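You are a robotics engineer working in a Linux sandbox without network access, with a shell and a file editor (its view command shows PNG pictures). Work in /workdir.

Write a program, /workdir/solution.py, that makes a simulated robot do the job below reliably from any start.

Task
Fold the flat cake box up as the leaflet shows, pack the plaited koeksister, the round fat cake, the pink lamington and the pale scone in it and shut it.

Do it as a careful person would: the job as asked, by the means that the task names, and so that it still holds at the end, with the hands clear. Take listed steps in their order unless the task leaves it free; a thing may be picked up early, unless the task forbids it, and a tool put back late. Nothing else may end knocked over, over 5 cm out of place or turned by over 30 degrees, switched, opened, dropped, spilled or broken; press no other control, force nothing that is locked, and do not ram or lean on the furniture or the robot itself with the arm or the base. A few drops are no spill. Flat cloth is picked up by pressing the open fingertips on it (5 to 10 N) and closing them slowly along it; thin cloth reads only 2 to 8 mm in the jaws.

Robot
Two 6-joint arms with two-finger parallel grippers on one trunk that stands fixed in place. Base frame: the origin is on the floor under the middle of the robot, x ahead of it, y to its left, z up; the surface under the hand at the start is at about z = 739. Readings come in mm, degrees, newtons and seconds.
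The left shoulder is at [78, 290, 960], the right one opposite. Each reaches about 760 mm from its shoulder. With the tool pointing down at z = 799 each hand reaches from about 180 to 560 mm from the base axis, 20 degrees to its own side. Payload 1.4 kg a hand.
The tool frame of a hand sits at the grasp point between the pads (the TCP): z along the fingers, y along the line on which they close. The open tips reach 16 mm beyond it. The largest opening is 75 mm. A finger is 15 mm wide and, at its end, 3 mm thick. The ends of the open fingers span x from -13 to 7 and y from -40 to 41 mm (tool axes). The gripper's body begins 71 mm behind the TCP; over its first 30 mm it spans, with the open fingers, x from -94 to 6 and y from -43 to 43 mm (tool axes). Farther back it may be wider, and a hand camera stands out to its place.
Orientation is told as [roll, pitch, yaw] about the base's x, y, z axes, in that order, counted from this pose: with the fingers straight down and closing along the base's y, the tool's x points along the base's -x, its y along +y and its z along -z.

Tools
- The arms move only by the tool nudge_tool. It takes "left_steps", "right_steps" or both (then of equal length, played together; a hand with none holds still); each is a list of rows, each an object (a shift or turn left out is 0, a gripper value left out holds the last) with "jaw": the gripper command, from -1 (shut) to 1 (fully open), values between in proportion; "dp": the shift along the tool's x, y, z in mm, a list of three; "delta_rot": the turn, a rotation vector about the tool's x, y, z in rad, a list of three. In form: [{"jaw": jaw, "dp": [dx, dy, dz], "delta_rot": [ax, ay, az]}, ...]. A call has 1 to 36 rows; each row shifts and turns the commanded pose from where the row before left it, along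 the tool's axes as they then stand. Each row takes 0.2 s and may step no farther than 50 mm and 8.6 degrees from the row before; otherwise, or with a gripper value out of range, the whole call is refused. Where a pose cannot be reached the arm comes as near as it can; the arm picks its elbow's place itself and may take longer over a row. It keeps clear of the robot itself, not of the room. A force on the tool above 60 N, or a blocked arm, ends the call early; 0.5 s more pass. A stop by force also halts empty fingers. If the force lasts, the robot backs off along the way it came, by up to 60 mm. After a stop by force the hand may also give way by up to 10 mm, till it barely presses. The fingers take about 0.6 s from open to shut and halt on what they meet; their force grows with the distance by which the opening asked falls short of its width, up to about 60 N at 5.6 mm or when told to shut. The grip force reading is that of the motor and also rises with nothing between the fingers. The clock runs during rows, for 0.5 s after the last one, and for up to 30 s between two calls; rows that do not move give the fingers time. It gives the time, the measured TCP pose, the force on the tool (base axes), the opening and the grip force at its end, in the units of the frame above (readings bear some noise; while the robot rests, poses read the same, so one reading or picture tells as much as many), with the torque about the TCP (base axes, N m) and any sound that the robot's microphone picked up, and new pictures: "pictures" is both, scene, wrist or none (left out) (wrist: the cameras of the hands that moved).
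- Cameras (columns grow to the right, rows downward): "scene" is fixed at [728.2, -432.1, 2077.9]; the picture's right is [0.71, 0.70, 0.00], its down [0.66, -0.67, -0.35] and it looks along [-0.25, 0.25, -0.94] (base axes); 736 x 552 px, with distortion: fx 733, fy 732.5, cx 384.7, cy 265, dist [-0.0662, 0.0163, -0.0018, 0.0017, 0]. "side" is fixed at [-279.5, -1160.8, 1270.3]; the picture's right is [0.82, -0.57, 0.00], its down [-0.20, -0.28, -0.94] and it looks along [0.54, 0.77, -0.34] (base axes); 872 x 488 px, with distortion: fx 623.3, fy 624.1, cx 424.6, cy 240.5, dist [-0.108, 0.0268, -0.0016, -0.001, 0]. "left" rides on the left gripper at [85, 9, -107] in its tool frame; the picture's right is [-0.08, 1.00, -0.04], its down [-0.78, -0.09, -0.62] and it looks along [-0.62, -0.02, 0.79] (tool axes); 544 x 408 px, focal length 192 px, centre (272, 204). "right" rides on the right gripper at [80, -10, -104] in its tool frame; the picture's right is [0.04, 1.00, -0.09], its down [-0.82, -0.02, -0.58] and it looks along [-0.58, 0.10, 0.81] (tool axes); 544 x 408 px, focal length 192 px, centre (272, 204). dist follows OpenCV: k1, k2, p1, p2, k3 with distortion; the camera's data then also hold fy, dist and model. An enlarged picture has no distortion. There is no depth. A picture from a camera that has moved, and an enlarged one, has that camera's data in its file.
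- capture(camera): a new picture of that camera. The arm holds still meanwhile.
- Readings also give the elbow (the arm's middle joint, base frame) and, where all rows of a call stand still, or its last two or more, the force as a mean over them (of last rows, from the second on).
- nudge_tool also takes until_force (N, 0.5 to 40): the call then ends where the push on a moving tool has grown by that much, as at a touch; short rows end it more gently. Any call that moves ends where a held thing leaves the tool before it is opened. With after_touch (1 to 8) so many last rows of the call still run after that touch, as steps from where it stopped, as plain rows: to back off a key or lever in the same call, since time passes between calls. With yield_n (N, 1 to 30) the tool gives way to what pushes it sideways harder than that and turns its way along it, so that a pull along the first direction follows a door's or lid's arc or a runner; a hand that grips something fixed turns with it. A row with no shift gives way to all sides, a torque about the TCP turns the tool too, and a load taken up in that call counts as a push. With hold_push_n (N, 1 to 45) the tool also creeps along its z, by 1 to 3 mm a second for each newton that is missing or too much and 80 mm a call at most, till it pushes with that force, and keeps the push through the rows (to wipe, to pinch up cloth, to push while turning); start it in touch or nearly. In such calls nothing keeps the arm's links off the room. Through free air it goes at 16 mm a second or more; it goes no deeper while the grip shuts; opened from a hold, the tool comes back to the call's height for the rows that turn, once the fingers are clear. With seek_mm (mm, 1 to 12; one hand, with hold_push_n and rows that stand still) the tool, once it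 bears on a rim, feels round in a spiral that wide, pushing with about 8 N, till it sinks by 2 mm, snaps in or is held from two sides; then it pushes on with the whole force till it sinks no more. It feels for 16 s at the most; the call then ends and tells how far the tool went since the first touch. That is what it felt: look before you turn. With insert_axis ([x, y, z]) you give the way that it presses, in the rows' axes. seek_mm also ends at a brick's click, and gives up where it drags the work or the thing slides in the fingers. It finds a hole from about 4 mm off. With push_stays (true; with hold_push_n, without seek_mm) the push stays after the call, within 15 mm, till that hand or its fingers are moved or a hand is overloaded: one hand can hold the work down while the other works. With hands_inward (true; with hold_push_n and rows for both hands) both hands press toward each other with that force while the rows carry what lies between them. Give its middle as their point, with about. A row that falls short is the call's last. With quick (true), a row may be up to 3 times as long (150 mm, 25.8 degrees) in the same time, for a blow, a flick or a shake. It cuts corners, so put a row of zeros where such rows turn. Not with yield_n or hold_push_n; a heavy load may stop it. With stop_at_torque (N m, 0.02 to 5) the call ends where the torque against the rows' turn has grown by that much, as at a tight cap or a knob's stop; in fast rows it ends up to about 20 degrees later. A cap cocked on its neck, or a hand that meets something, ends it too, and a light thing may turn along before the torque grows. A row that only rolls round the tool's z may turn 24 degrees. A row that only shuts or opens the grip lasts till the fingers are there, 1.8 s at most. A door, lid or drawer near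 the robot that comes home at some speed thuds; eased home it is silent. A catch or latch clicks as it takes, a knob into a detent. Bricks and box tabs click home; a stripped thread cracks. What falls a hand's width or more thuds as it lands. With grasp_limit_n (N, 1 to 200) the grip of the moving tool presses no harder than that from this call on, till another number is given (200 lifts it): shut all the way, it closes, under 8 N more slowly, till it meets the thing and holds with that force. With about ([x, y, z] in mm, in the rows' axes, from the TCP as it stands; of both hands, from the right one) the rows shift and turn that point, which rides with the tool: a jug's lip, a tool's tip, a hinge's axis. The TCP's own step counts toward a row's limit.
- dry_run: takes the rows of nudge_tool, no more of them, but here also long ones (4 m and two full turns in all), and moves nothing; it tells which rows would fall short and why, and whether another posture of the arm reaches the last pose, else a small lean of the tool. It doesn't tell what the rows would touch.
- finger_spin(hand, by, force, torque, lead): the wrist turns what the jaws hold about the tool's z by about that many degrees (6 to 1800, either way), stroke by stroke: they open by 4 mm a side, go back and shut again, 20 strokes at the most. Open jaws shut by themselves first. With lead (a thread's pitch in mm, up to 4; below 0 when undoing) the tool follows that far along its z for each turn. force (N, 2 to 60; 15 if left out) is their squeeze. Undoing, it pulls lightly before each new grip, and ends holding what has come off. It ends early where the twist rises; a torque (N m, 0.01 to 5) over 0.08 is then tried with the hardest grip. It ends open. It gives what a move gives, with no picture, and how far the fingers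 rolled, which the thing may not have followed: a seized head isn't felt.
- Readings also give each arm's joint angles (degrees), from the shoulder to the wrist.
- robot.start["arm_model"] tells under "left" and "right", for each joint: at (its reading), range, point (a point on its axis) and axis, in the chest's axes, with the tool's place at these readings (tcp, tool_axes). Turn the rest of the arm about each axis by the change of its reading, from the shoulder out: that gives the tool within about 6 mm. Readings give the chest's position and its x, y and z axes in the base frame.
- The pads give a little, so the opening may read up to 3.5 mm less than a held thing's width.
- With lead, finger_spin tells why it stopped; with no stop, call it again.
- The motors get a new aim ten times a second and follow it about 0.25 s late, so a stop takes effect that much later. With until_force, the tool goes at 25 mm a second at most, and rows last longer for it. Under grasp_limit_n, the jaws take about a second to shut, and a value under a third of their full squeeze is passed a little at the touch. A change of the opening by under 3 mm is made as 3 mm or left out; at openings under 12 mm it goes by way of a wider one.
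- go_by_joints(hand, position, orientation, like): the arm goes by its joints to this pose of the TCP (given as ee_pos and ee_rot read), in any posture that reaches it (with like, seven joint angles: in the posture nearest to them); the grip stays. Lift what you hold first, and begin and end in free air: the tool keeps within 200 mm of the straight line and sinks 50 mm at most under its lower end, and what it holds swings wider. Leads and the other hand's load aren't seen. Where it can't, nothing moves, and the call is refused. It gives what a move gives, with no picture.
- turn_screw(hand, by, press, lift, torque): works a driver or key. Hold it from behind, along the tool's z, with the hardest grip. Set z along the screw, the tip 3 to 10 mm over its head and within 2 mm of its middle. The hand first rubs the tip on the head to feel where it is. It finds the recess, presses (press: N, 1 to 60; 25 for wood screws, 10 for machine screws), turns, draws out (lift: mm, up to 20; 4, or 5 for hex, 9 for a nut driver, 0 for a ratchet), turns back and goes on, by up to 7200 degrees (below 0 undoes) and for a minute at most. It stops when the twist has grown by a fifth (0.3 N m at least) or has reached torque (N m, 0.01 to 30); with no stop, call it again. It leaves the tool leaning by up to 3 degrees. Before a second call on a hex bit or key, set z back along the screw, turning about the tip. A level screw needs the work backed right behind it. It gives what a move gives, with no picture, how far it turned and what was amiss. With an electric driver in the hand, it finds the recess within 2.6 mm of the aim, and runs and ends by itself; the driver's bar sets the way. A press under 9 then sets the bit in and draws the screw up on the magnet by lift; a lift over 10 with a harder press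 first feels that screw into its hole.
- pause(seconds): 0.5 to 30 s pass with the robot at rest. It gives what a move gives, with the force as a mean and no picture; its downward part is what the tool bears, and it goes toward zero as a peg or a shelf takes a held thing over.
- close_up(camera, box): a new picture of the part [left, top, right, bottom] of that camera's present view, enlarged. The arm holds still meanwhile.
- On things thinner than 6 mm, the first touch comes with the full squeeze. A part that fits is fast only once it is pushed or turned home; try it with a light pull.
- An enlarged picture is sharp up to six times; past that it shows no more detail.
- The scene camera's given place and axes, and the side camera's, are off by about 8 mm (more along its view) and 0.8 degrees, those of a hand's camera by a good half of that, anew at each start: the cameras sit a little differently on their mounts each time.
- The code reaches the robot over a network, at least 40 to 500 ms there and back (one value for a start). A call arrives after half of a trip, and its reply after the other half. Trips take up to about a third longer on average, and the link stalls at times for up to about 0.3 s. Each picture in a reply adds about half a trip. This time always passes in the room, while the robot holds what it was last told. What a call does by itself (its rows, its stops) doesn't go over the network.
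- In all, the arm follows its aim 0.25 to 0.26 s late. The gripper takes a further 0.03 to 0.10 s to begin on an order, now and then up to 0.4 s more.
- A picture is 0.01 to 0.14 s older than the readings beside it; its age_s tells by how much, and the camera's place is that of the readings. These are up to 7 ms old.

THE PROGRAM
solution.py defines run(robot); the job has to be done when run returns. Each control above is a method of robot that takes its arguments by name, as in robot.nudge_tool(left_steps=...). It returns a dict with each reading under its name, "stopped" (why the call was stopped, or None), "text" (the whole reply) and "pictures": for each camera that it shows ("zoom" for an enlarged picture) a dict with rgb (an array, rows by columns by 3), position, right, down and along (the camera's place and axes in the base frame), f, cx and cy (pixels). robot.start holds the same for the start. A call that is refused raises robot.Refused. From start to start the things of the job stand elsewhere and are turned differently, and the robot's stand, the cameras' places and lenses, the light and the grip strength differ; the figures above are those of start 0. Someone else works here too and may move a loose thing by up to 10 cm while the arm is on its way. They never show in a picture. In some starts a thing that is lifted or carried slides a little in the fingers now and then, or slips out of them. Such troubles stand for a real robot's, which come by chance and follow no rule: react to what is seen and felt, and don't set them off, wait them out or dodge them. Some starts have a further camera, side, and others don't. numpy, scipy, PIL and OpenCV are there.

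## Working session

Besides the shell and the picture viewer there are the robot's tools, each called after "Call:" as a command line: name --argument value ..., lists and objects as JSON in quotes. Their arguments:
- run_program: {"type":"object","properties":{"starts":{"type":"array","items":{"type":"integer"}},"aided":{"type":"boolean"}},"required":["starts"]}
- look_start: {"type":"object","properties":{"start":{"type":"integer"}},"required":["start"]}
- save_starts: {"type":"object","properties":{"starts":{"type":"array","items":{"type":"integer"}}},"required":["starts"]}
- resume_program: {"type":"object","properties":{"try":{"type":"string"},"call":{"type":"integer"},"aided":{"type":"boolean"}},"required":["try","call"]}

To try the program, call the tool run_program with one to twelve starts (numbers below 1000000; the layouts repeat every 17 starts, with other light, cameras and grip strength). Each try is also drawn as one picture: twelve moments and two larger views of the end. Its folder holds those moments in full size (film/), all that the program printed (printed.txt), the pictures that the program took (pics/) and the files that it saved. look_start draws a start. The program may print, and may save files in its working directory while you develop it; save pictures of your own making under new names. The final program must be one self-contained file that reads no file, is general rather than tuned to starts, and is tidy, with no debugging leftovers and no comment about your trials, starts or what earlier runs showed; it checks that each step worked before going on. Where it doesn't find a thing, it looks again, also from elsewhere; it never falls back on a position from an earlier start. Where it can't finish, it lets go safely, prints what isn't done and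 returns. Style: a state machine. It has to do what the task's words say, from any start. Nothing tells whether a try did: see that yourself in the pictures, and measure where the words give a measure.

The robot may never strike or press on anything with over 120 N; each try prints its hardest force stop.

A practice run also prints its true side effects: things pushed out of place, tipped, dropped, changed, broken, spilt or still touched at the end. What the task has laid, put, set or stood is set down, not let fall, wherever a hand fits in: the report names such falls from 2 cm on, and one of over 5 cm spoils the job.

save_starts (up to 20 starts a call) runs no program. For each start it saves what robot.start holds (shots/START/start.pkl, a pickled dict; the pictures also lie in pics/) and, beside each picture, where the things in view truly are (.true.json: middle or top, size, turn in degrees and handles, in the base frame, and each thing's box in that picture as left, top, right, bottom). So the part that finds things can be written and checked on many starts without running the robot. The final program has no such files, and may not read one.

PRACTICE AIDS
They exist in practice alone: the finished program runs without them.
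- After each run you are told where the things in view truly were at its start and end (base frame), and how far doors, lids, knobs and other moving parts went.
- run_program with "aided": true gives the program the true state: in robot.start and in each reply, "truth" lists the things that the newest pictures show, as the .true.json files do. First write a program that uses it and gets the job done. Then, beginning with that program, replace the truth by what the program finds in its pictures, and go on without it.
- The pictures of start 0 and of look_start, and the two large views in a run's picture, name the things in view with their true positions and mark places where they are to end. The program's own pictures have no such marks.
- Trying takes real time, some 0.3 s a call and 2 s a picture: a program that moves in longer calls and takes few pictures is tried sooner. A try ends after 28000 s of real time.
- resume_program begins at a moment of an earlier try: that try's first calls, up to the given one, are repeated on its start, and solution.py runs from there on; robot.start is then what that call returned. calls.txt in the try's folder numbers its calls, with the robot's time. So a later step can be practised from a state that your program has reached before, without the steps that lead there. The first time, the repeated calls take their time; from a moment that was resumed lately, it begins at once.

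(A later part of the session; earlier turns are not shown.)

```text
truly, at the end (base frame, mm): flat cake box middle [404.0, -123.0, 743.0], turned -180.0 degrees; plaited koeksister middle [375.0, -102.0, 754.0], turned 139.0 degrees; flat cake box inside top [404.0, -124.0, 744.0], turned -180.0 degrees; round fat cake middle [443.0, -164.0, 758.0], turned 41.0 degrees; pink lamington middle [440.0, -98.0, 758.0], turned 0.0 degrees; pale scone middle [369.0, -162.0, 758.0], turned -69.0 degrees; flat cake box right back ear middle [347.0, -201.0, 769.0], turned to 89.5 degrees (shut 90.0, open 0.0); flat cake box right lid wing middle [325.0, -127.0, 772.0], turned to 98.1 degrees (shut 90.0, open 0.0); flat cake box right side middle [318.0, -123.0, 769.0], turned to 89.8 degrees (shut 90.0, open 0.0); flat cake box lid middle [404.0, -130.0, 792.0], turned to 93.9 degrees (shut 90.0, open 0.0); flat cake box back wall middle [405.0, -205.0, 769.0], turned to 87.6 degrees (shut 90.0, open 0.0); flat cake box right front ear middle [347.0, -45.0, 769.0], turned to 89.6 degrees (shut 90.0, open 0.0); flat cake box wall top middle [404.0, -44.0, 794.0], turned to 86.2 degrees (shut 90.0, open 0.0); flat cake box left back ear middle [462.0, -201.0, 768.0], turned to 89.5 degrees (shut 90.0, open 0.0); flat cake box lid flap middle [404.0, -52.0, 769.0], turned to 85.8 degrees (shut 90.0, open 0.0); flat cake box inner wall middle [404.0, -48.0, 769.0], turned to 93.0 degrees (shut 90.0, open 0.0)
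truly, parts that move: flat cake box right front ear turns from 90 (shut) to 0 (open) degrees: -0 at the start, -76 to 157.5 on the way, 89.6 at the end; flat cake box front wall turns from 90 (shut) to 0 (open) degrees: -0 at the start, -4.1 to 90.6 on the way, 89.4 at the end; flat cake box wall top turns from 90 (shut) to 0 (open) degrees: -0 at the start, -1.3 to 87.2 on the way, 86.2 at the end; flat cake box right side turns from 90 (shut) to 0 (open) degrees: 0 at the start, 0 to 160.1 on the way, 89.8 at the end; flat cake box inner wall turns from 90 (shut) to 0 (open) degrees: 0 at the start, 0 to 135.9 on the way, 93 at the end; flat cake box left front ear turns from 90 (shut) to 0 (open) degrees: -0 at the start, -73.7 to 157.9 on the way, 89.6 at the end; flat cake box right back ear turns from 90 (shut) to 0 (open) degrees: 0 at the start, -76 to 157.4 on the way, 89.5 at the end; flat cake box left side turns from 90 (shut) to 0 (open) degrees: 0 at the start, 0 to 159.5 on the way, 90.5 at the end
The box is folded, packed and shut.

start 212: the program ran to its end; ended at 1614 s after 664 calls; force stops 0; side effects: none; picture: runs/082_start212/film.png
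truly, at the start (base frame, mm): flat cake box middle [509.0, -290.0, 742.0], turned 154.0 degrees; plaited koeksister middle [695.0, 43.0, 755.0], turned 102.0 degrees; flat cake box inside top [509.0, -291.0, 743.0], turned 154.0 degrees; round fat cake middle [651.0, 116.0, 758.0], turned -47.0 degrees; pink lamington middle [573.0, 137.0, 758.0], turned 78.0 degrees; pale scone middle [527.0, 196.0, 757.0], turned 67.0 degrees; flat cake box right side middle [409.0, -241.0, 742.0], turned to 0.0 degrees (shut 90.0, open 0.0); flat cake box right front ear middle [456.0, -144.0, 742.0], turned to -0.0 degrees (shut 90.0, open 0.0); flat cake box right back ear middle [362.0, -337.0, 742.0], turned to 0.0 degrees (shut 90.0, open 0.0); flat cake box front wall middle [556.0, -193.0, 742.0], turned to -0.0 degrees (shut 90.0, open 0.0); flat cake box wall top middle [569.0, -167.0, 742.0], turned to -0.0 degrees (shut 90.0, open 0.0); flat cake box inner wall middle [582.0, -142.0, 742.0], turned to -0.0 degrees (shut 90.0, open 0.0); flat cake box back wall middle [462.0, -386.0, 742.0], turned to -0.0 degrees (shut 90.0, open 0.0); flat cake box right lid wing middle [325.0, -436.0, 742.0], turned to 0.0 degrees (shut 90.0, open 0.0); flat cake box lid middle [418.0, -478.0, 742.0], turned to 0.0 degrees (shut 90.0, open 0.0); flat cake box left side middle [610.0, -339.0, 742.0], turned to 0.0 degrees (shut 90.0, open 0.0)
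truly, at the end (base frame, mm): flat cake box middle [423.0, -133.0, 742.0], turned -179.0 degrees; plaited koeksister middle [393.0, -111.0, 754.0], turned 138.0 degrees; flat cake box inside top [423.0, -134.0, 743.0], turned -179.0 degrees; round fat cake middle [459.0, -173.0, 757.0], turned -100.0 degrees; pink lamington middle [462.0, -112.0, 757.0], turned 2.0 degrees; pale scone middle [391.0, -175.0, 756.0], turned 63.0 degrees; flat cake box right lid wing middle [342.0, -137.0, 774.0], turned to 90.4 degrees (shut 90.0, open 0.0); flat cake box right back ear middle [367.0, -212.0, 767.0], turned to 89.6 degrees (shut 90.0, open 0.0); flat cake box right side middle [337.0, -134.0, 767.0], turned to 90.5 degrees (shut 90.0, open 0.0); flat cake box lid middle [424.0, -140.0, 794.0], turned to 91.6 degrees (shut 90.0, open 0.0); flat cake box back wall middle [424.0, -215.0, 767.0], turned to 87.5 degrees (shut 90.0, open 0.0); flat cake box right front ear middle [366.0, -55.0, 767.0], turned to 89.6 degrees (shut 90.0, open 0.0); flat cake box wall top middle [423.0, -54.0, 793.0], turned to 93.2 degrees (shut 90.0, open 0.0); flat cake box lid flap middle [423.0, -63.0, 774.0], turned to 87.9 degrees (shut 90.0, open 0.0); flat cake box left back ear middle [482.0, -211.0, 767.0], turned to 89.5 degrees (shut 90.0, open 0.0); flat cake box inner wall middle [423.0, -58.0, 767.0], turned to 86.0 degrees (shut 90.0, open 0.0)
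truly, parts that move: flat cake box right side turns from 90 (shut) to 0 (open) degrees: 0 at the start, 0 to 160.6 on the way, 90.5 at the end; flat cake box right front ear turns from 90 (shut) to 0 (open) degrees: -0 at the start, -77.4 to 157.5 on the way, 89.6 at the end; flat cake box right back ear turns from 90 (shut) to 0 (open) degrees: 0 at the start, -77.4 to 157.4 on the way, 89.6 at the end; flat cake box front wall turns from 90 (shut) to 0 (open) degrees: -0 at the start, -2.5 to 90.6 on the way, 89.5 at the end; flat cake box wall top turns from 90 (shut) to 0 (open) degrees: -0 at the start, -1.5 to 94.8 on the way, 93.2 at the end; flat cake box inner wall turns from 90 (shut) to 0 (open) degrees: -0 at the start, -0 to 136.7 on the way, 86 at the end; flat cake box back wall turns from 90 (shut) to 0 (open) degrees: -0 at the start, -0.6 to 90.5 on the way, 87.5 at the end; flat cake box right lid wing turns from 90 (shut) to 0 (open) degrees: 0 at the start, 0 to 159.8 on the way, 90.4 at the end
The box is folded, packed and shut.

start 213: the program ran to its end; ended at 1649 s after 640 calls; force stops 0; side effects: cake lamington broken; picture: runs/082_start213/film.png
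truly, at the start (base frame, mm): flat cake box middle [323.0, -163.0, 738.0], turned 175.0 degrees; plaited koeksister middle [558.0, 93.0, 752.0], turned 124.0 degrees; flat cake box inside top [323.0, -165.0, 740.0], turned 175.0 degrees; round fat cake middle [331.0, 75.0, 754.0], turned -180.0 degrees; pink lamington middle [393.0, 84.0, 755.0], turned 104.0 degrees; pale scone middle [469.0, 88.0, 754.0], turned 149.0 degrees; enamel cake tray middle [448.0, 88.0, 743.0], turned 86.0 degrees; flat cake box front wall middle [333.0, -56.0, 738.0], turned to -0.0 degrees (shut 90.0, open 0.0); flat cake box right side middle [211.0, -153.0, 738.0], turned to 0.0 degrees (shut 90.0, open 0.0); flat cake box inner wall middle [338.0, 1.0, 738.0], turned to -0.0 degrees (shut 90.0, open 0.0); flat cake box wall top middle [336.0, -28.0, 738.0], turned to -0.0 degrees (shut 90.0, open 0.0); flat cake box right front ear middle [221.0, -46.0, 738.0], turned to -0.0 degrees (shut 90.0, open 0.0); flat cake box back wall middle [313.0, -270.0, 738.0], turned to -0.0 degrees (shut 90.0, open 0.0); flat cake box left side middle [434.0, -174.0, 738.0], turned to 0.0 degrees (shut 90.0, open 0.0); flat cake box right back ear middle [201.0, -259.0, 738.0], turned to 0.0 degrees (shut 90.0, open 0.0); flat cake box left front ear middle [444.0, -67.0, 738.0], turned to -0.0 degrees (shut 90.0, open 0.0)
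truly, at the end (base frame, mm): flat cake box middle [401.0, -125.0, 738.0], turned 180.0 degrees; plaited koeksister middle [369.0, -105.0, 751.0], turned 136.0 degrees; flat cake box inside top [401.0, -127.0, 740.0], turned 180.0 degrees; round fat cake middle [433.0, -166.0, 753.0], turned 107.0 degrees; pink lamington middle [436.0, -99.0, 753.0], turned 91.0 degrees; pale scone middle [362.0, -162.0, 753.0], turned 138.0 degrees; flat cake box right back ear middle [342.0, -203.0, 764.0], turned to 89.5 degrees (shut 90.0, open 0.0); flat cake box back wall middle [401.0, -208.0, 764.0], turned to 87.6 degrees (shut 90.0, open 0.0); flat cake box right lid wing middle [322.0, -129.0, 769.0], turned to 99.4 degrees (shut 90.0, open 0.0); flat cake box lid middle [401.0, -132.0, 789.0], turned to 93.0 degrees (shut 90.0, open 0.0); flat cake box right side middle [314.0, -125.0, 764.0], turned to 89.7 degrees (shut 90.0, open 0.0); flat cake box left back ear middle [458.0, -203.0, 764.0], turned to 89.5 degrees (shut 90.0, open 0.0); enamel cake tray middle [448.0, 88.0, 743.0], turned 86.0 degrees; flat cake box left lid wing middle [480.0, -129.0, 769.0], turned to 98.2 degrees (shut 90.0, open 0.0); flat cake box wall top middle [401.0, -46.0, 789.0], turned to 92.7 degrees (shut 90.0, open 0.0); flat cake box right front ear middle [343.0, -46.0, 764.0], turned to 89.6 degrees (shut 90.0, open 0.0)
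truly, parts that move: flat cake box front wall turns from 90 (shut) to 0 (open) degrees: -0 at the start, -1.5 to 90.6 on the way, 89.5 at the end; flat cake box right side turns from 90 (shut) to 0 (open) degrees: 0 at the start, 0 to 157.6 on the way, 89.7 at the end; flat cake box inner wall turns from 90 (shut) to 0 (open) degrees: -0 at the start, -0.1 to 128.4 on the way, 86.5 at the end; flat cake box wall top turns from 90 (shut) to 0 (open) degrees: -0 at the start, -0.5 to 94.3 on the way, 92.7 at the end; flat cake box right front ear turns from 90 (shut) to 0 (open) degrees: -0 at the start, -67.5 to 157.3 on the way, 89.6 at the end; flat cake box back wall turns from 90 (shut) to 0 (open) degrees: -0 at the start, -1.4 to 90.6 on the way, 87.6 at the end; flat cake box left side turns from 90 (shut) to 0 (open) degrees: 0 at the start, 0 to 160.1 on the way, 90.6 at the end; flat cake box right back ear turns from 90 (shut) to 0 (open) degrees: 0 at the start, -67.4 to 157.5 on the way, 89.5 at the end
The box is folded, packed and shut.

start 214: the program ran to its end; ended at 1666 s after 712 calls; force stops 0; side effects: none; picture: runs/082_start214/film.png
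truly, at the start (base frame, mm): flat cake box middle [457.0, -255.0, 748.0], turned 174.0 degrees; plaited koeksister middle [677.0, 206.0, 761.0], turned 43.0 degrees; flat cake box inside top [457.0, -256.0, 750.0], turned 174.0 degrees; round fat cake middle [601.0, 217.0, 765.0], turned -177.0 degrees; pink lamington middle [523.0, 229.0, 765.0], turned -86.0 degrees; pale scone middle [431.0, 240.0, 764.0], turned -129.0 degrees; flat cake box right front ear middle [356.0, -137.0, 748.0], turned to -0.0 degrees (shut 90.0, open 0.0); flat cake box right side middle [345.0, -244.0, 748.0], turned to 0.0 degrees (shut 90.0, open 0.0); flat cake box front wall middle [468.0, -148.0, 748.0], turned to -0.0 degrees (shut 90.0, open 0.0); flat cake box wall top middle [471.0, -119.0, 748.0], turned to -0.0 degrees (shut 90.0, open 0.0); flat cake box inner wall middle [473.0, -91.0, 748.0], turned to -0.0 degrees (shut 90.0, open 0.0); enamel cake tray middle [556.0, 208.0, 753.0], turned 79.0 degrees; flat cake box right back ear middle [335.0, -350.0, 748.0], turned to 0.0 degrees (shut 90.0, open 0.0); flat cake box left front ear middle [579.0, -159.0, 748.0], turned to -0.0 degrees (shut 90.0, open 0.0); flat cake box back wall middle [446.0, -361.0, 748.0], turned to -0.0 degrees (shut 90.0, open 0.0); flat cake box left side middle [569.0, -266.0, 748.0], turned to 0.0 degrees (shut 90.0, open 0.0)
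truly, at the end (base frame, mm): flat cake box middle [414.0, -118.0, 748.0], turned 180.0 degrees; plaited koeksister middle [386.0, -98.0, 760.0], turned -45.0 degrees; flat cake box inside top [414.0, -120.0, 750.0], turned 180.0 degrees; round fat cake middle [450.0, -156.0, 764.0], turned 166.0 degrees; pink lamington middle [453.0, -95.0, 764.0], turned 180.0 degrees; pale scone middle [380.0, -161.0, 763.0], turned 163.0 degrees; flat cake box right back ear middle [356.0, -197.0, 774.0], turned to 89.6 degrees (shut 90.0, open 0.0); flat cake box right lid wing middle [335.0, -122.0, 780.0], turned to 97.6 degrees (shut 90.0, open 0.0); flat cake box right side middle [327.0, -118.0, 774.0], turned to 89.3 degrees (shut 90.0, open 0.0); flat cake box back wall middle [414.0, -201.0, 774.0], turned to 87.6 degrees (shut 90.0, open 0.0); flat cake box lid middle [414.0, -125.0, 799.0], turned to 92.4 degrees (shut 90.0, open 0.0); flat cake box right front ear middle [357.0, -40.0, 774.0], turned to 89.6 degrees (shut 90.0, open 0.0); flat cake box wall top middle [414.0, -40.0, 800.0], turned to 81.6 degrees (shut 90.0, open 0.0); flat cake box front wall middle [414.0, -37.0, 774.0], turned to 89.5 degrees (shut 90.0, open 0.0); flat cake box inner wall middle [414.0, -44.0, 775.0], turned to 97.5 degrees (shut 90.0, open 0.0); flat cake box lid flap middle [414.0, -48.0, 778.0], turned to 87.3 degrees (shut 90.0, open 0.0)
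truly, parts that move: flat cake box right front ear turns from 90 (shut) to 0 (open) degrees: -0 at the start, -78.8 to 157.9 on the way, 89.6 at the end; flat cake box right side turns from 90 (shut) to 0 (open) degrees: 0 at the start, 0 to 162.6 on the way, 89.3 at the end; flat cake box front wall turns from 90 (shut) to 0 (open) degrees: -0 at the start, -5.2 to 90.6 on the way, 89.5 at the end; flat cake box wall top turns from 90 (shut) to 0 (open) degrees: -0 at the start, -0.5 to 82.5 on the way, 81.6 at the end; flat cake box inner wall turns from 90 (shut) to 0 (open) degrees: -0 at the start, -0 to 130.9 on the way, 97.5 at the end; flat cake box right back ear turns from 90 (shut) to 0 (open) degrees: 0 at the start, -78.8 to 158 on the way, 89.6 at the end; flat cake box left front ear turns from 90 (shut) to 0 (open) degrees: -0 at the start, -48.9 to 153.5 on the way, 89.6 at the end; flat cake box back wall turns from 90 (shut) to 0 (open) degrees: -0 at the start, -0.8 to 90.5 on the way, 87.6 at the end
Trouble in packing the cakes: the round cake isn't where it was
The box is folded, packed and shut.

start 215: the program ran to its end; ended at 1690 s after 715 calls; force stops 0; side effects: none; picture: runs/082_start215/film.png
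truly, at the start (base frame, mm): flat cake box middle [319.0, -181.0, 744.0], turned 174.0 degrees; plaited koeksister middle [436.0, 146.0, 757.0], turned -55.0 degrees; flat cake box inside top [319.0, -182.0, 745.0], turned 174.0 degrees; round fat cake middle [459.0, 204.0, 760.0], turned 74.0 degrees; pink lamington middle [543.0, 244.0, 759.0], turned -170.0 degrees; pale scone middle [608.0, 321.0, 760.0], turned -160.0 degrees; flat cake box right front ear middle [218.0, -62.0, 744.0], turned to -0.0 degrees (shut 90.0, open 0.0); flat cake box front wall middle [330.0, -74.0, 744.0], turned to -0.0 degrees (shut 90.0, open 0.0); flat cake box wall top middle [333.0, -45.0, 744.0], turned to -0.0 degrees (shut 90.0, open 0.0); flat cake box inner wall middle [336.0, -17.0, 744.0], turned to -0.0 degrees (shut 90.0, open 0.0); flat cake box right side middle [207.0, -169.0, 744.0], turned to -0.0 degrees (shut 90.0, open 0.0); flat cake box left front ear middle [441.0, -85.0, 744.0], turned to -0.0 degrees (shut 90.0, open 0.0); flat cake box left side middle [431.0, -192.0, 744.0], turned to -0.0 degrees (shut 90.0, open 0.0); flat cake box right back ear middle [197.0, -275.0, 744.0], turned to 0.0 degrees (shut 90.0, open 0.0); flat cake box back wall middle [308.0, -287.0, 744.0], turned to -0.0 degrees (shut 90.0, open 0.0); flat cake box left back ear middle [420.0, -298.0, 744.0], turned to 0.0 degrees (shut 90.0, open 0.0)
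truly, at the end (base frame, mm): flat cake box middle [432.0, -120.0, 744.0], turned -179.0 degrees; plaited koeksister middle [404.0, -103.0, 756.0], turned -43.0 degrees; flat cake box inside top [432.0, -121.0, 745.0], turned -179.0 degrees; round fat cake middle [396.0, -164.0, 759.0], turned -45.0 degrees; pink lamington middle [468.0, -92.0, 758.0], turned -178.0 degrees; pale scone middle [469.0, -157.0, 759.0], turned 170.0 degrees; flat cake box right back ear middle [376.0, -200.0, 769.0], turned to 89.4 degrees (shut 90.0, open 0.0); flat cake box right lid wing middle [350.0, -126.0, 775.0], turned to 89.9 degrees (shut 90.0, open 0.0); flat cake box right side middle [346.0, -122.0, 769.0], turned to 89.8 degrees (shut 90.0, open 0.0); flat cake box lid middle [433.0, -127.0, 795.0], turned to 92.2 degrees (shut 90.0, open 0.0); flat cake box back wall middle [434.0, -202.0, 769.0], turned to 87.5 degrees (shut 90.0, open 0.0); flat cake box right front ear middle [373.0, -43.0, 769.0], turned to 89.6 degrees (shut 90.0, open 0.0); flat cake box wall top middle [430.0, -41.0, 795.0], turned to 88.6 degrees (shut 90.0, open 0.0); flat cake box left back ear middle [493.0, -197.0, 769.0], turned to 89.4 degrees (shut 90.0, open 0.0); flat cake box lid flap middle [431.0, -49.0, 774.0], turned to 87.4 degrees (shut 90.0, open 0.0); flat cake box inner wall middle [431.0, -45.0, 770.0], turned to 90.6 degrees (shut 90.0, open 0.0)
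truly, parts that move: flat cake box right front ear turns from 90 (shut) to 0 (open) degrees: -0 at the start, -74.5 to 157.7 on the way, 89.6 at the end; flat cake box front wall turns from 90 (shut) to 0 (open) degrees: -0 at the start, -1.8 to 91.5 on the way, 89.4 at the end; flat cake box wall top turns from 90 (shut) to 0 (open) degrees: -0 at the start, -0.4 to 90 on the way, 88.6 at the end; flat cake box inner wall turns from 90 (shut) to 0 (open) degrees: -0 at the start, -0 to 129.7 on the way, 90.6 at the end; flat cake box right side turns from 90 (shut) to 0 (open) degrees: -0 at the start, -0 to 159.8 on the way, 89.8 at the end; flat cake box left front ear turns from 90 (shut) to 0 (open) degrees: -0 at the start, -77.5 to 156.3 on the way, 89.6 at the end; flat cake box left side turns from 90 (shut) to 0 (open) degrees: -0 at the start, -0 to 160.6 on the way, 89.3 at the end; flat cake box right back ear turns from 90 (shut) to 0 (open) degrees: 0 at the start, -74.4 to 157.9 on the way, 89.4 at the end
Trouble in standing the sides up: the right hand can't get at the near side
Trouble in folding the lid's wings: the right hand can't get at the near wing
The box is folded, packed and shut.

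start 216: the program ran to its end; ended at 2010 s after 779 calls; force stops 1, the hardest at 60 N; side effects: cake tray tipped; cake tray on the floor; cake scone on the floor; picture: runs/082_start216/film.png
truly, at the start (base frame, mm): flat cake box middle [463.0, -175.0, 735.0], turned -163.0 degrees; plaited koeksister middle [635.0, 110.0, 747.0], turned 127.0 degrees; flat cake box inside top [464.0, -177.0, 736.0], turned -163.0 degrees; round fat cake middle [691.0, 167.0, 752.0], turned -79.0 degrees; pink lamington middle [712.0, 267.0, 751.0], turned 123.0 degrees; pale scone middle [787.0, 286.0, 750.0], turned 163.0 degrees; flat cake box right front ear middle [325.0, -104.0, 735.0], turned to -0.0 degrees (shut 90.0, open 0.0); flat cake box right side middle [356.0, -207.0, 735.0], turned to 0.0 degrees (shut 90.0, open 0.0); flat cake box wall top middle [424.0, -44.0, 735.0], turned to -0.0 degrees (shut 90.0, open 0.0); flat cake box inner wall middle [416.0, -17.0, 735.0], turned to -0.0 degrees (shut 90.0, open 0.0); flat cake box front wall middle [433.0, -72.0, 735.0], turned to -0.0 degrees (shut 90.0, open 0.0); flat cake box right back ear middle [386.0, -309.0, 735.0], turned to 0.0 degrees (shut 90.0, open 0.0); flat cake box left front ear middle [540.0, -40.0, 735.0], turned to -0.0 degrees (shut 90.0, open 0.0); flat cake box back wall middle [494.0, -278.0, 735.0], turned to -0.0 degrees (shut 90.0, open 0.0); flat cake box left side middle [571.0, -143.0, 735.0], turned to 0.0 degrees (shut 90.0, open 0.0); enamel cake tray middle [700.0, 215.0, 739.0], turned -39.0 degrees
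truly, at the end (base frame, mm): flat cake box middle [429.0, -125.0, 735.0], turned -179.0 degrees; plaited koeksister middle [401.0, -105.0, 746.0], turned 137.0 degrees; flat cake box inside top [429.0, -126.0, 736.0], turned -179.0 degrees; round fat cake middle [394.0, -160.0, 751.0], turned -141.0 degrees; pink lamington middle [464.0, -96.0, 750.0], turned 0.0 degrees; pale scone middle [186.0, 100.0, 6.0], turned -12.0 degrees; flat cake box right lid wing middle [354.0, -315.0, 813.0], turned to 99.4 degrees (shut 90.0, open 0.0); flat cake box lid flap middle [434.0, -390.0, 850.0], turned to 55.6 degrees (shut 90.0, open 0.0); flat cake box lid middle [433.0, -319.0, 794.0], turned to -0.7 degrees (shut 90.0, open 0.0); flat cake box right back ear middle [373.0, -203.0, 760.0], turned to 91.7 degrees (shut 90.0, open 0.0); flat cake box right side middle [343.0, -126.0, 760.0], turned to 90.2 degrees (shut 90.0, open 0.0); flat cake box back wall middle [431.0, -229.0, 747.0], turned to 28.0 degrees (shut 90.0, open 0.0); flat cake box right front ear middle [370.0, -47.0, 760.0], turned to 89.6 degrees (shut 90.0, open 0.0); flat cake box left lid wing middle [512.0, -312.0, 813.0], turned to 98.5 degrees (shut 90.0, open 0.0); flat cake box wall top middle [428.0, -46.0, 786.0], turned to 79.9 degrees (shut 90.0, open 0.0); flat cake box front wall middle [427.0, -43.0, 760.0], turned to 89.5 degrees (shut 90.0, open 0.0)
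truly, parts that move: flat cake box right front ear turns from 90 (shut) to 0 (open) degrees: -0 at the start, -78.8 to 157.3 on the way, 89.6 at the end; flat cake box right side turns from 90 (shut) to 0 (open) degrees: 0 at the start, 0 to 162.4 on the way, 90.2 at the end; flat cake box wall top turns from 90 (shut) to 0 (open) degrees: -0 at the start, -0.5 to 81.8 on the way, 79.9 at the end; flat cake box inner wall turns from 90 (shut) to 0 (open) degrees: -0 at the start, -0.1 to 137.8 on the way, 99.2 at the end; flat cake box front wall turns from 90 (shut) to 0 (open) degrees: -0 at the start, -3.2 to 90.6 on the way, 89.5 at the end; flat cake box right back ear turns from 90 (shut) to 0 (open) degrees: 0 at the start, -78.8 to 158 on the way, 91.7 at the end; flat cake box left front ear turns from 90 (shut) to 0 (open) degrees: -0 at the start, -78.9 to 156.3 on the way, 89.6 at the end; flat cake box back wall turns from 90 (shut) to 0 (open) degrees: -0 at the start, -1 to 28.8 on the way, 28 at the end
Trouble in standing the sides up: stopped in row 12 (right hand): the force on the tool passed its limit at 60 N (the readings are from after the stop); the commanded pose is now the measured one
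Trouble in locking the front wall: the right arm fell short
Trouble in packing the cakes: the lamington isn't in the fingers
Trouble in packing the cakes: the tray isn't to be seen
Trouble in packing the cakes: the tray isn't to be seen
Trouble in packing the cakes: the tray isn't to be seen
Trouble in packing the cakes: the tray isn't to be seen
Trouble in packing the cakes: the tray isn't to be seen
Not done: packing the cakes; putting the tray back; shutting the lid; seating the lid

start 221: the program ran to its end; ended at 1668 s after 731 calls; force stops 0; side effects: none; picture: runs/082_start221/film.png
truly, at the start (base frame, mm): flat cake box middle [359.0, -237.0, 740.0], turned 178.0 degrees; plaited koeksister middle [391.0, 74.0, 753.0], turned -19.0 degrees; flat cake box inside top [359.0, -239.0, 742.0], turned 178.0 degrees; round fat cake middle [437.0, 127.0, 758.0], turned -175.0 degrees; pink lamington middle [520.0, 161.0, 758.0], turned -27.0 degrees; pale scone middle [551.0, 233.0, 756.0], turned 106.0 degrees; flat cake box front wall middle [362.0, -130.0, 740.0], turned to -0.0 degrees (shut 90.0, open 0.0); flat cake box left side middle [471.0, -240.0, 740.0], turned to 0.0 degrees (shut 90.0, open 0.0); flat cake box wall top middle [363.0, -101.0, 740.0], turned to -0.0 degrees (shut 90.0, open 0.0); flat cake box right side middle [247.0, -234.0, 740.0], turned to 0.0 degrees (shut 90.0, open 0.0); flat cake box back wall middle [356.0, -344.0, 740.0], turned to -0.0 degrees (shut 90.0, open 0.0); flat cake box left front ear middle [474.0, -133.0, 740.0], turned to -0.0 degrees (shut 90.0, open 0.0); flat cake box right front ear middle [250.0, -126.0, 740.0], turned to -0.0 degrees (shut 90.0, open 0.0); flat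 cake box inner wall middle [364.0, -72.0, 740.0], turned to -0.0 degrees (shut 90.0, open 0.0); enamel cake tray middle [485.0, 144.0, 745.0], turned -49.0 degrees; flat cake box left back ear middle [468.0, -347.0, 740.0], turned to 0.0 degrees (shut 90.0, open 0.0)
truly, at the end (base frame, mm): flat cake box middle [431.0, -142.0, 740.0], turned -179.0 degrees; plaited koeksister middle [400.0, -121.0, 752.0], turned -44.0 degrees; flat cake box inside top [431.0, -143.0, 742.0], turned -179.0 degrees; round fat cake middle [464.0, -180.0, 757.0], turned -166.0 degrees; pink lamington middle [464.0, -115.0, 756.0], turned 180.0 degrees; pale scone middle [395.0, -178.0, 755.0], turned 100.0 degrees; flat cake box right lid wing middle [352.0, -145.0, 771.0], turned to 99.1 degrees (shut 90.0, open 0.0); flat cake box right side middle [344.0, -142.0, 766.0], turned to 89.2 degrees (shut 90.0, open 0.0); flat cake box right back ear middle [374.0, -220.0, 766.0], turned to 89.5 degrees (shut 90.0, open 0.0); flat cake box lid middle [431.0, -147.0, 791.0], turned to 91.6 degrees (shut 90.0, open 0.0); flat cake box back wall middle [432.0, -224.0, 766.0], turned to 88.9 degrees (shut 90.0, open 0.0); flat cake box right front ear middle [373.0, -64.0, 766.0], turned to 89.6 degrees (shut 90.0, open 0.0); flat cake box wall top middle [430.0, -63.0, 792.0], turned to 89.6 degrees (shut 90.0, open 0.0); flat cake box lid flap middle [430.0, -71.0, 769.0], turned to 88.4 degrees (shut 90.0, open 0.0); flat cake box inner wall middle [430.0, -67.0, 766.0], turned to 89.6 degrees (shut 90.0, open 0.0); flat cake box front wall middle [430.0, -60.0, 766.0], turned to 89.4 degrees (shut 90.0, open 0.0)
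truly, parts that move: flat cake box front wall turns from 90 (shut) to 0 (open) degrees: -0 at the start, -7.4 to 92.4 on the way, 89.4 at the end; flat cake box left side turns from 90 (shut) to 0 (open) degrees: 0 at the start, 0 to 160.5 on the way, 89.4 at the end; flat cake box wall top turns from 90 (shut) to 0 (open) degrees: -0 at the start, -2 to 90.6 on the way, 89.6 at the end; flat cake box right side turns from 90 (shut) to 0 (open) degrees: 0 at the start, 0 to 159.4 on the way, 89.2 at the end; flat cake box back wall turns from 90 (shut) to 0 (open) degrees: -0 at the start, -0.7 to 90.6 on the way, 88.9 at the end; flat cake box left front ear turns from 90 (shut) to 0 (open) degrees: -0 at the start, -77.2 to 145.6 on the way, 89.6 at the end; flat cake box right front ear turns from 90 (shut) to 0 (open) degrees: -0 at the start, -73.1 to 157.3 on the way, 89.6 at the end; flat cake box inner wall turns from 90 (shut) to 0 (open) degrees: -0 at the start, -0 to 127.5 on the way, 89.6 at the end
Trouble in folding the lid's wings: the right hand can't get at the near wing
The box is folded, packed and shut.

start 222: the program ran to its end; ended at 1595 s after 668 calls; force stops 0; side effects: cake scone broken; picture: runs/082_start222/film.png
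truly, at the start (base frame, mm): flat cake box middle [426.0, -342.0, 749.0], turned -172.0 degrees; plaited koeksister middle [651.0, 99.0, 761.0], turned -180.0 degrees; flat cake box inside top [427.0, -344.0, 751.0], turned -172.0 degrees; round fat cake middle [747.0, -108.0, 766.0], turned -147.0 degrees; pink lamington middle [719.0, -52.0, 766.0], turned -142.0 degrees; pale scone middle [674.0, 20.0, 766.0], turned 75.0 degrees; flat cake box right front ear middle [301.0, -251.0, 749.0], turned to -0.0 degrees (shut 90.0, open 0.0); flat cake box wall top middle [408.0, -207.0, 749.0], turned to -0.0 degrees (shut 90.0, open 0.0); flat cake box front wall middle [412.0, -236.0, 749.0], turned to -0.0 degrees (shut 90.0, open 0.0); flat cake box inner wall middle [404.0, -179.0, 749.0], turned to -0.0 degrees (shut 90.0, open 0.0); flat cake box right side middle [315.0, -358.0, 749.0], turned to 0.0 degrees (shut 90.0, open 0.0); flat cake box left front ear middle [523.0, -220.0, 749.0], turned to -0.0 degrees (shut 90.0, open 0.0); flat cake box left side middle [538.0, -327.0, 749.0], turned to 0.0 degrees (shut 90.0, open 0.0); flat cake box right back ear middle [330.0, -463.0, 749.0], turned to 0.0 degrees (shut 90.0, open 0.0); flat cake box back wall middle [441.0, -448.0, 749.0], turned to -0.0 degrees (shut 90.0, open 0.0); flat cake box left back ear middle [552.0, -433.0, 749.0], turned to 0.0 degrees (shut 90.0, open 0.0)
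truly, at the end (base frame, mm): flat cake box middle [388.0, -136.0, 749.0], turned 178.0 degrees; plaited koeksister middle [359.0, -117.0, 760.0], turned 133.0 degrees; flat cake box inside top [388.0, -137.0, 751.0], turned 178.0 degrees; round fat cake middle [354.0, -171.0, 765.0], turned -88.0 degrees; pink lamington middle [425.0, -113.0, 765.0], turned 178.0 degrees; pale scone middle [421.0, -172.0, 765.0], turned 29.0 degrees; flat cake box right lid wing middle [302.0, -322.0, 825.0], turned to 99.3 degrees (shut 90.0, open 0.0); flat cake box lid flap middle [378.0, -402.0, 861.0], turned to 57.5 degrees (shut 90.0, open 0.0); flat cake box lid middle [380.0, -331.0, 806.0], turned to -0.4 degrees (shut 90.0, open 0.0); flat cake box right back ear middle [327.0, -214.0, 774.0], turned to 85.5 degrees (shut 90.0, open 0.0); flat cake box left lid wing middle [460.0, -328.0, 825.0], turned to 98.3 degrees (shut 90.0, open 0.0); flat cake box back wall middle [384.0, -240.0, 761.0], turned to 26.9 degrees (shut 90.0, open 0.0); flat cake box right side middle [301.0, -132.0, 775.0], turned to 90.5 degrees (shut 90.0, open 0.0); flat cake box left back ear middle [443.0, -216.0, 775.0], turned to 90.4 degrees (shut 90.0, open 0.0); flat cake box wall top middle [391.0, -57.0, 801.0], turned to 79.6 degrees (shut 90.0, open 0.0); flat cake box right front ear middle [334.0, -55.0, 774.0], turned to 89.6 degrees (shut 90.0, open 0.0)
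truly, parts that move: flat cake box right front ear turns from 90 (shut) to 0 (open) degrees: -0 at the start, -78.9 to 157.5 on the way, 89.6 at the end; flat cake box wall top turns from 90 (shut) to 0 (open) degrees: -0 at the start, -0.5 to 81.1 on the way, 79.6 at the end; flat cake box front wall turns from 90 (shut) to 0 (open) degrees: -0 at the start, -3 to 90.6 on the way, 89.5 at the end; flat cake box inner wall turns from 90 (shut) to 0 (open) degrees: -0 at the start, -0 to 135.4 on the way, 99.4 at the end; flat cake box right side turns from 90 (shut) to 0 (open) degrees: 0 at the start, 0 to 161.2 on the way, 90.5 at the end; flat cake box left front ear turns from 90 (shut) to 0 (open) degrees: -0 at the start, -74.7 to 146.4 on the way, 89.6 at the end; flat cake box left side turns from 90 (shut) to 0 (open) degrees: 0 at the start, 0 to 159.9 on the way, 89.2 at the end; flat cake box right back ear turns from 90 (shut) to 0 (open) degrees: 0 at the start, -78.9 to 157.8 on the way, 85.5 at the end
Trouble in packing the cakes: the lamington isn't in the fingers
Trouble in packing the cakes: the lamington isn't where it was
Not done: putting the tray back; shutting the lid; seating the lid
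```

```bash
cd /workdir; ls; ls dev; wc -l dev/k*.py; ls runs | tail -20
```

```text
__pycache__
dev
pics
runs
shots
solution.py
start0
a1.py
a2.py
b1.py
cakes.pkl
cal.pkl
dbg.py
dry.py
e8.py
ed.py
fake.py
feas.py
final.py
grips.py
k1_geom.py
k2_vision.py
k3_motion.py
k4_scene.py
k4_track.py
k5_fold.py
k6_cakes.py
k7_job.py
last.sh
lf.sh
lg.sh
ll.sh
looks.pkl
lr.sh
ls.sh
mk.sh
mkcakes.py
mkset.py
mont.py
off.py
old
pd.py
places.py
prys.py
res.py
seats.py
slides.py
sv.py
tc.py
tshift.py
tt.py
tv.py
x4.py
x5.py
x6.py
x7.py
   201 dev/k1_geom.py
   293 dev/k2_vision.py
   391 dev/k3_motion.py
   194 dev/k4_scene.py
   263 dev/k4_track.py
   433 dev/k5_fold.py
   249 dev/k6_cakes.py
   322 dev/k7_job.py
  2346 total
079_start204
079_start205
079_start206
079_start207
079_start208
079_start209
080_start204
081_start104
081_start204
081_start55555
082_start205
082_start210
082_start211
082_start212
082_start213
082_start214
082_start215
082_start216
082_start221
082_start222
Run 075: 3 tries OOM-killed (programs run in this 4 GB sandbox) -> keep memory low, <=10 starts per call
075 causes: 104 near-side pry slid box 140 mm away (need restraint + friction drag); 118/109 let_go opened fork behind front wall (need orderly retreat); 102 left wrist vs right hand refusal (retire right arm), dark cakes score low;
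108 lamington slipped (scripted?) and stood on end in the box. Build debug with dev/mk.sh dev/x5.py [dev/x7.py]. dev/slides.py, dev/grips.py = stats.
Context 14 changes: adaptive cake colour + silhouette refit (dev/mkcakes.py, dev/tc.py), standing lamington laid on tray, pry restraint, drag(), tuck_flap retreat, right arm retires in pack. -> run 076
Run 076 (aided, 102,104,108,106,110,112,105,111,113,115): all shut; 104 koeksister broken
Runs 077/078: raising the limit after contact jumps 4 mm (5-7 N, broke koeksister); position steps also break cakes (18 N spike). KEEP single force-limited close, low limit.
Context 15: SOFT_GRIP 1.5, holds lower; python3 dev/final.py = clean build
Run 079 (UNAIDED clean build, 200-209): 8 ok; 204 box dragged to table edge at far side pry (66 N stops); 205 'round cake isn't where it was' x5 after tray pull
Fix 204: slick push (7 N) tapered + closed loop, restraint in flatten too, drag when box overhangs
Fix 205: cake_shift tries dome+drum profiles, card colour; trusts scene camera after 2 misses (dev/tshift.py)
```

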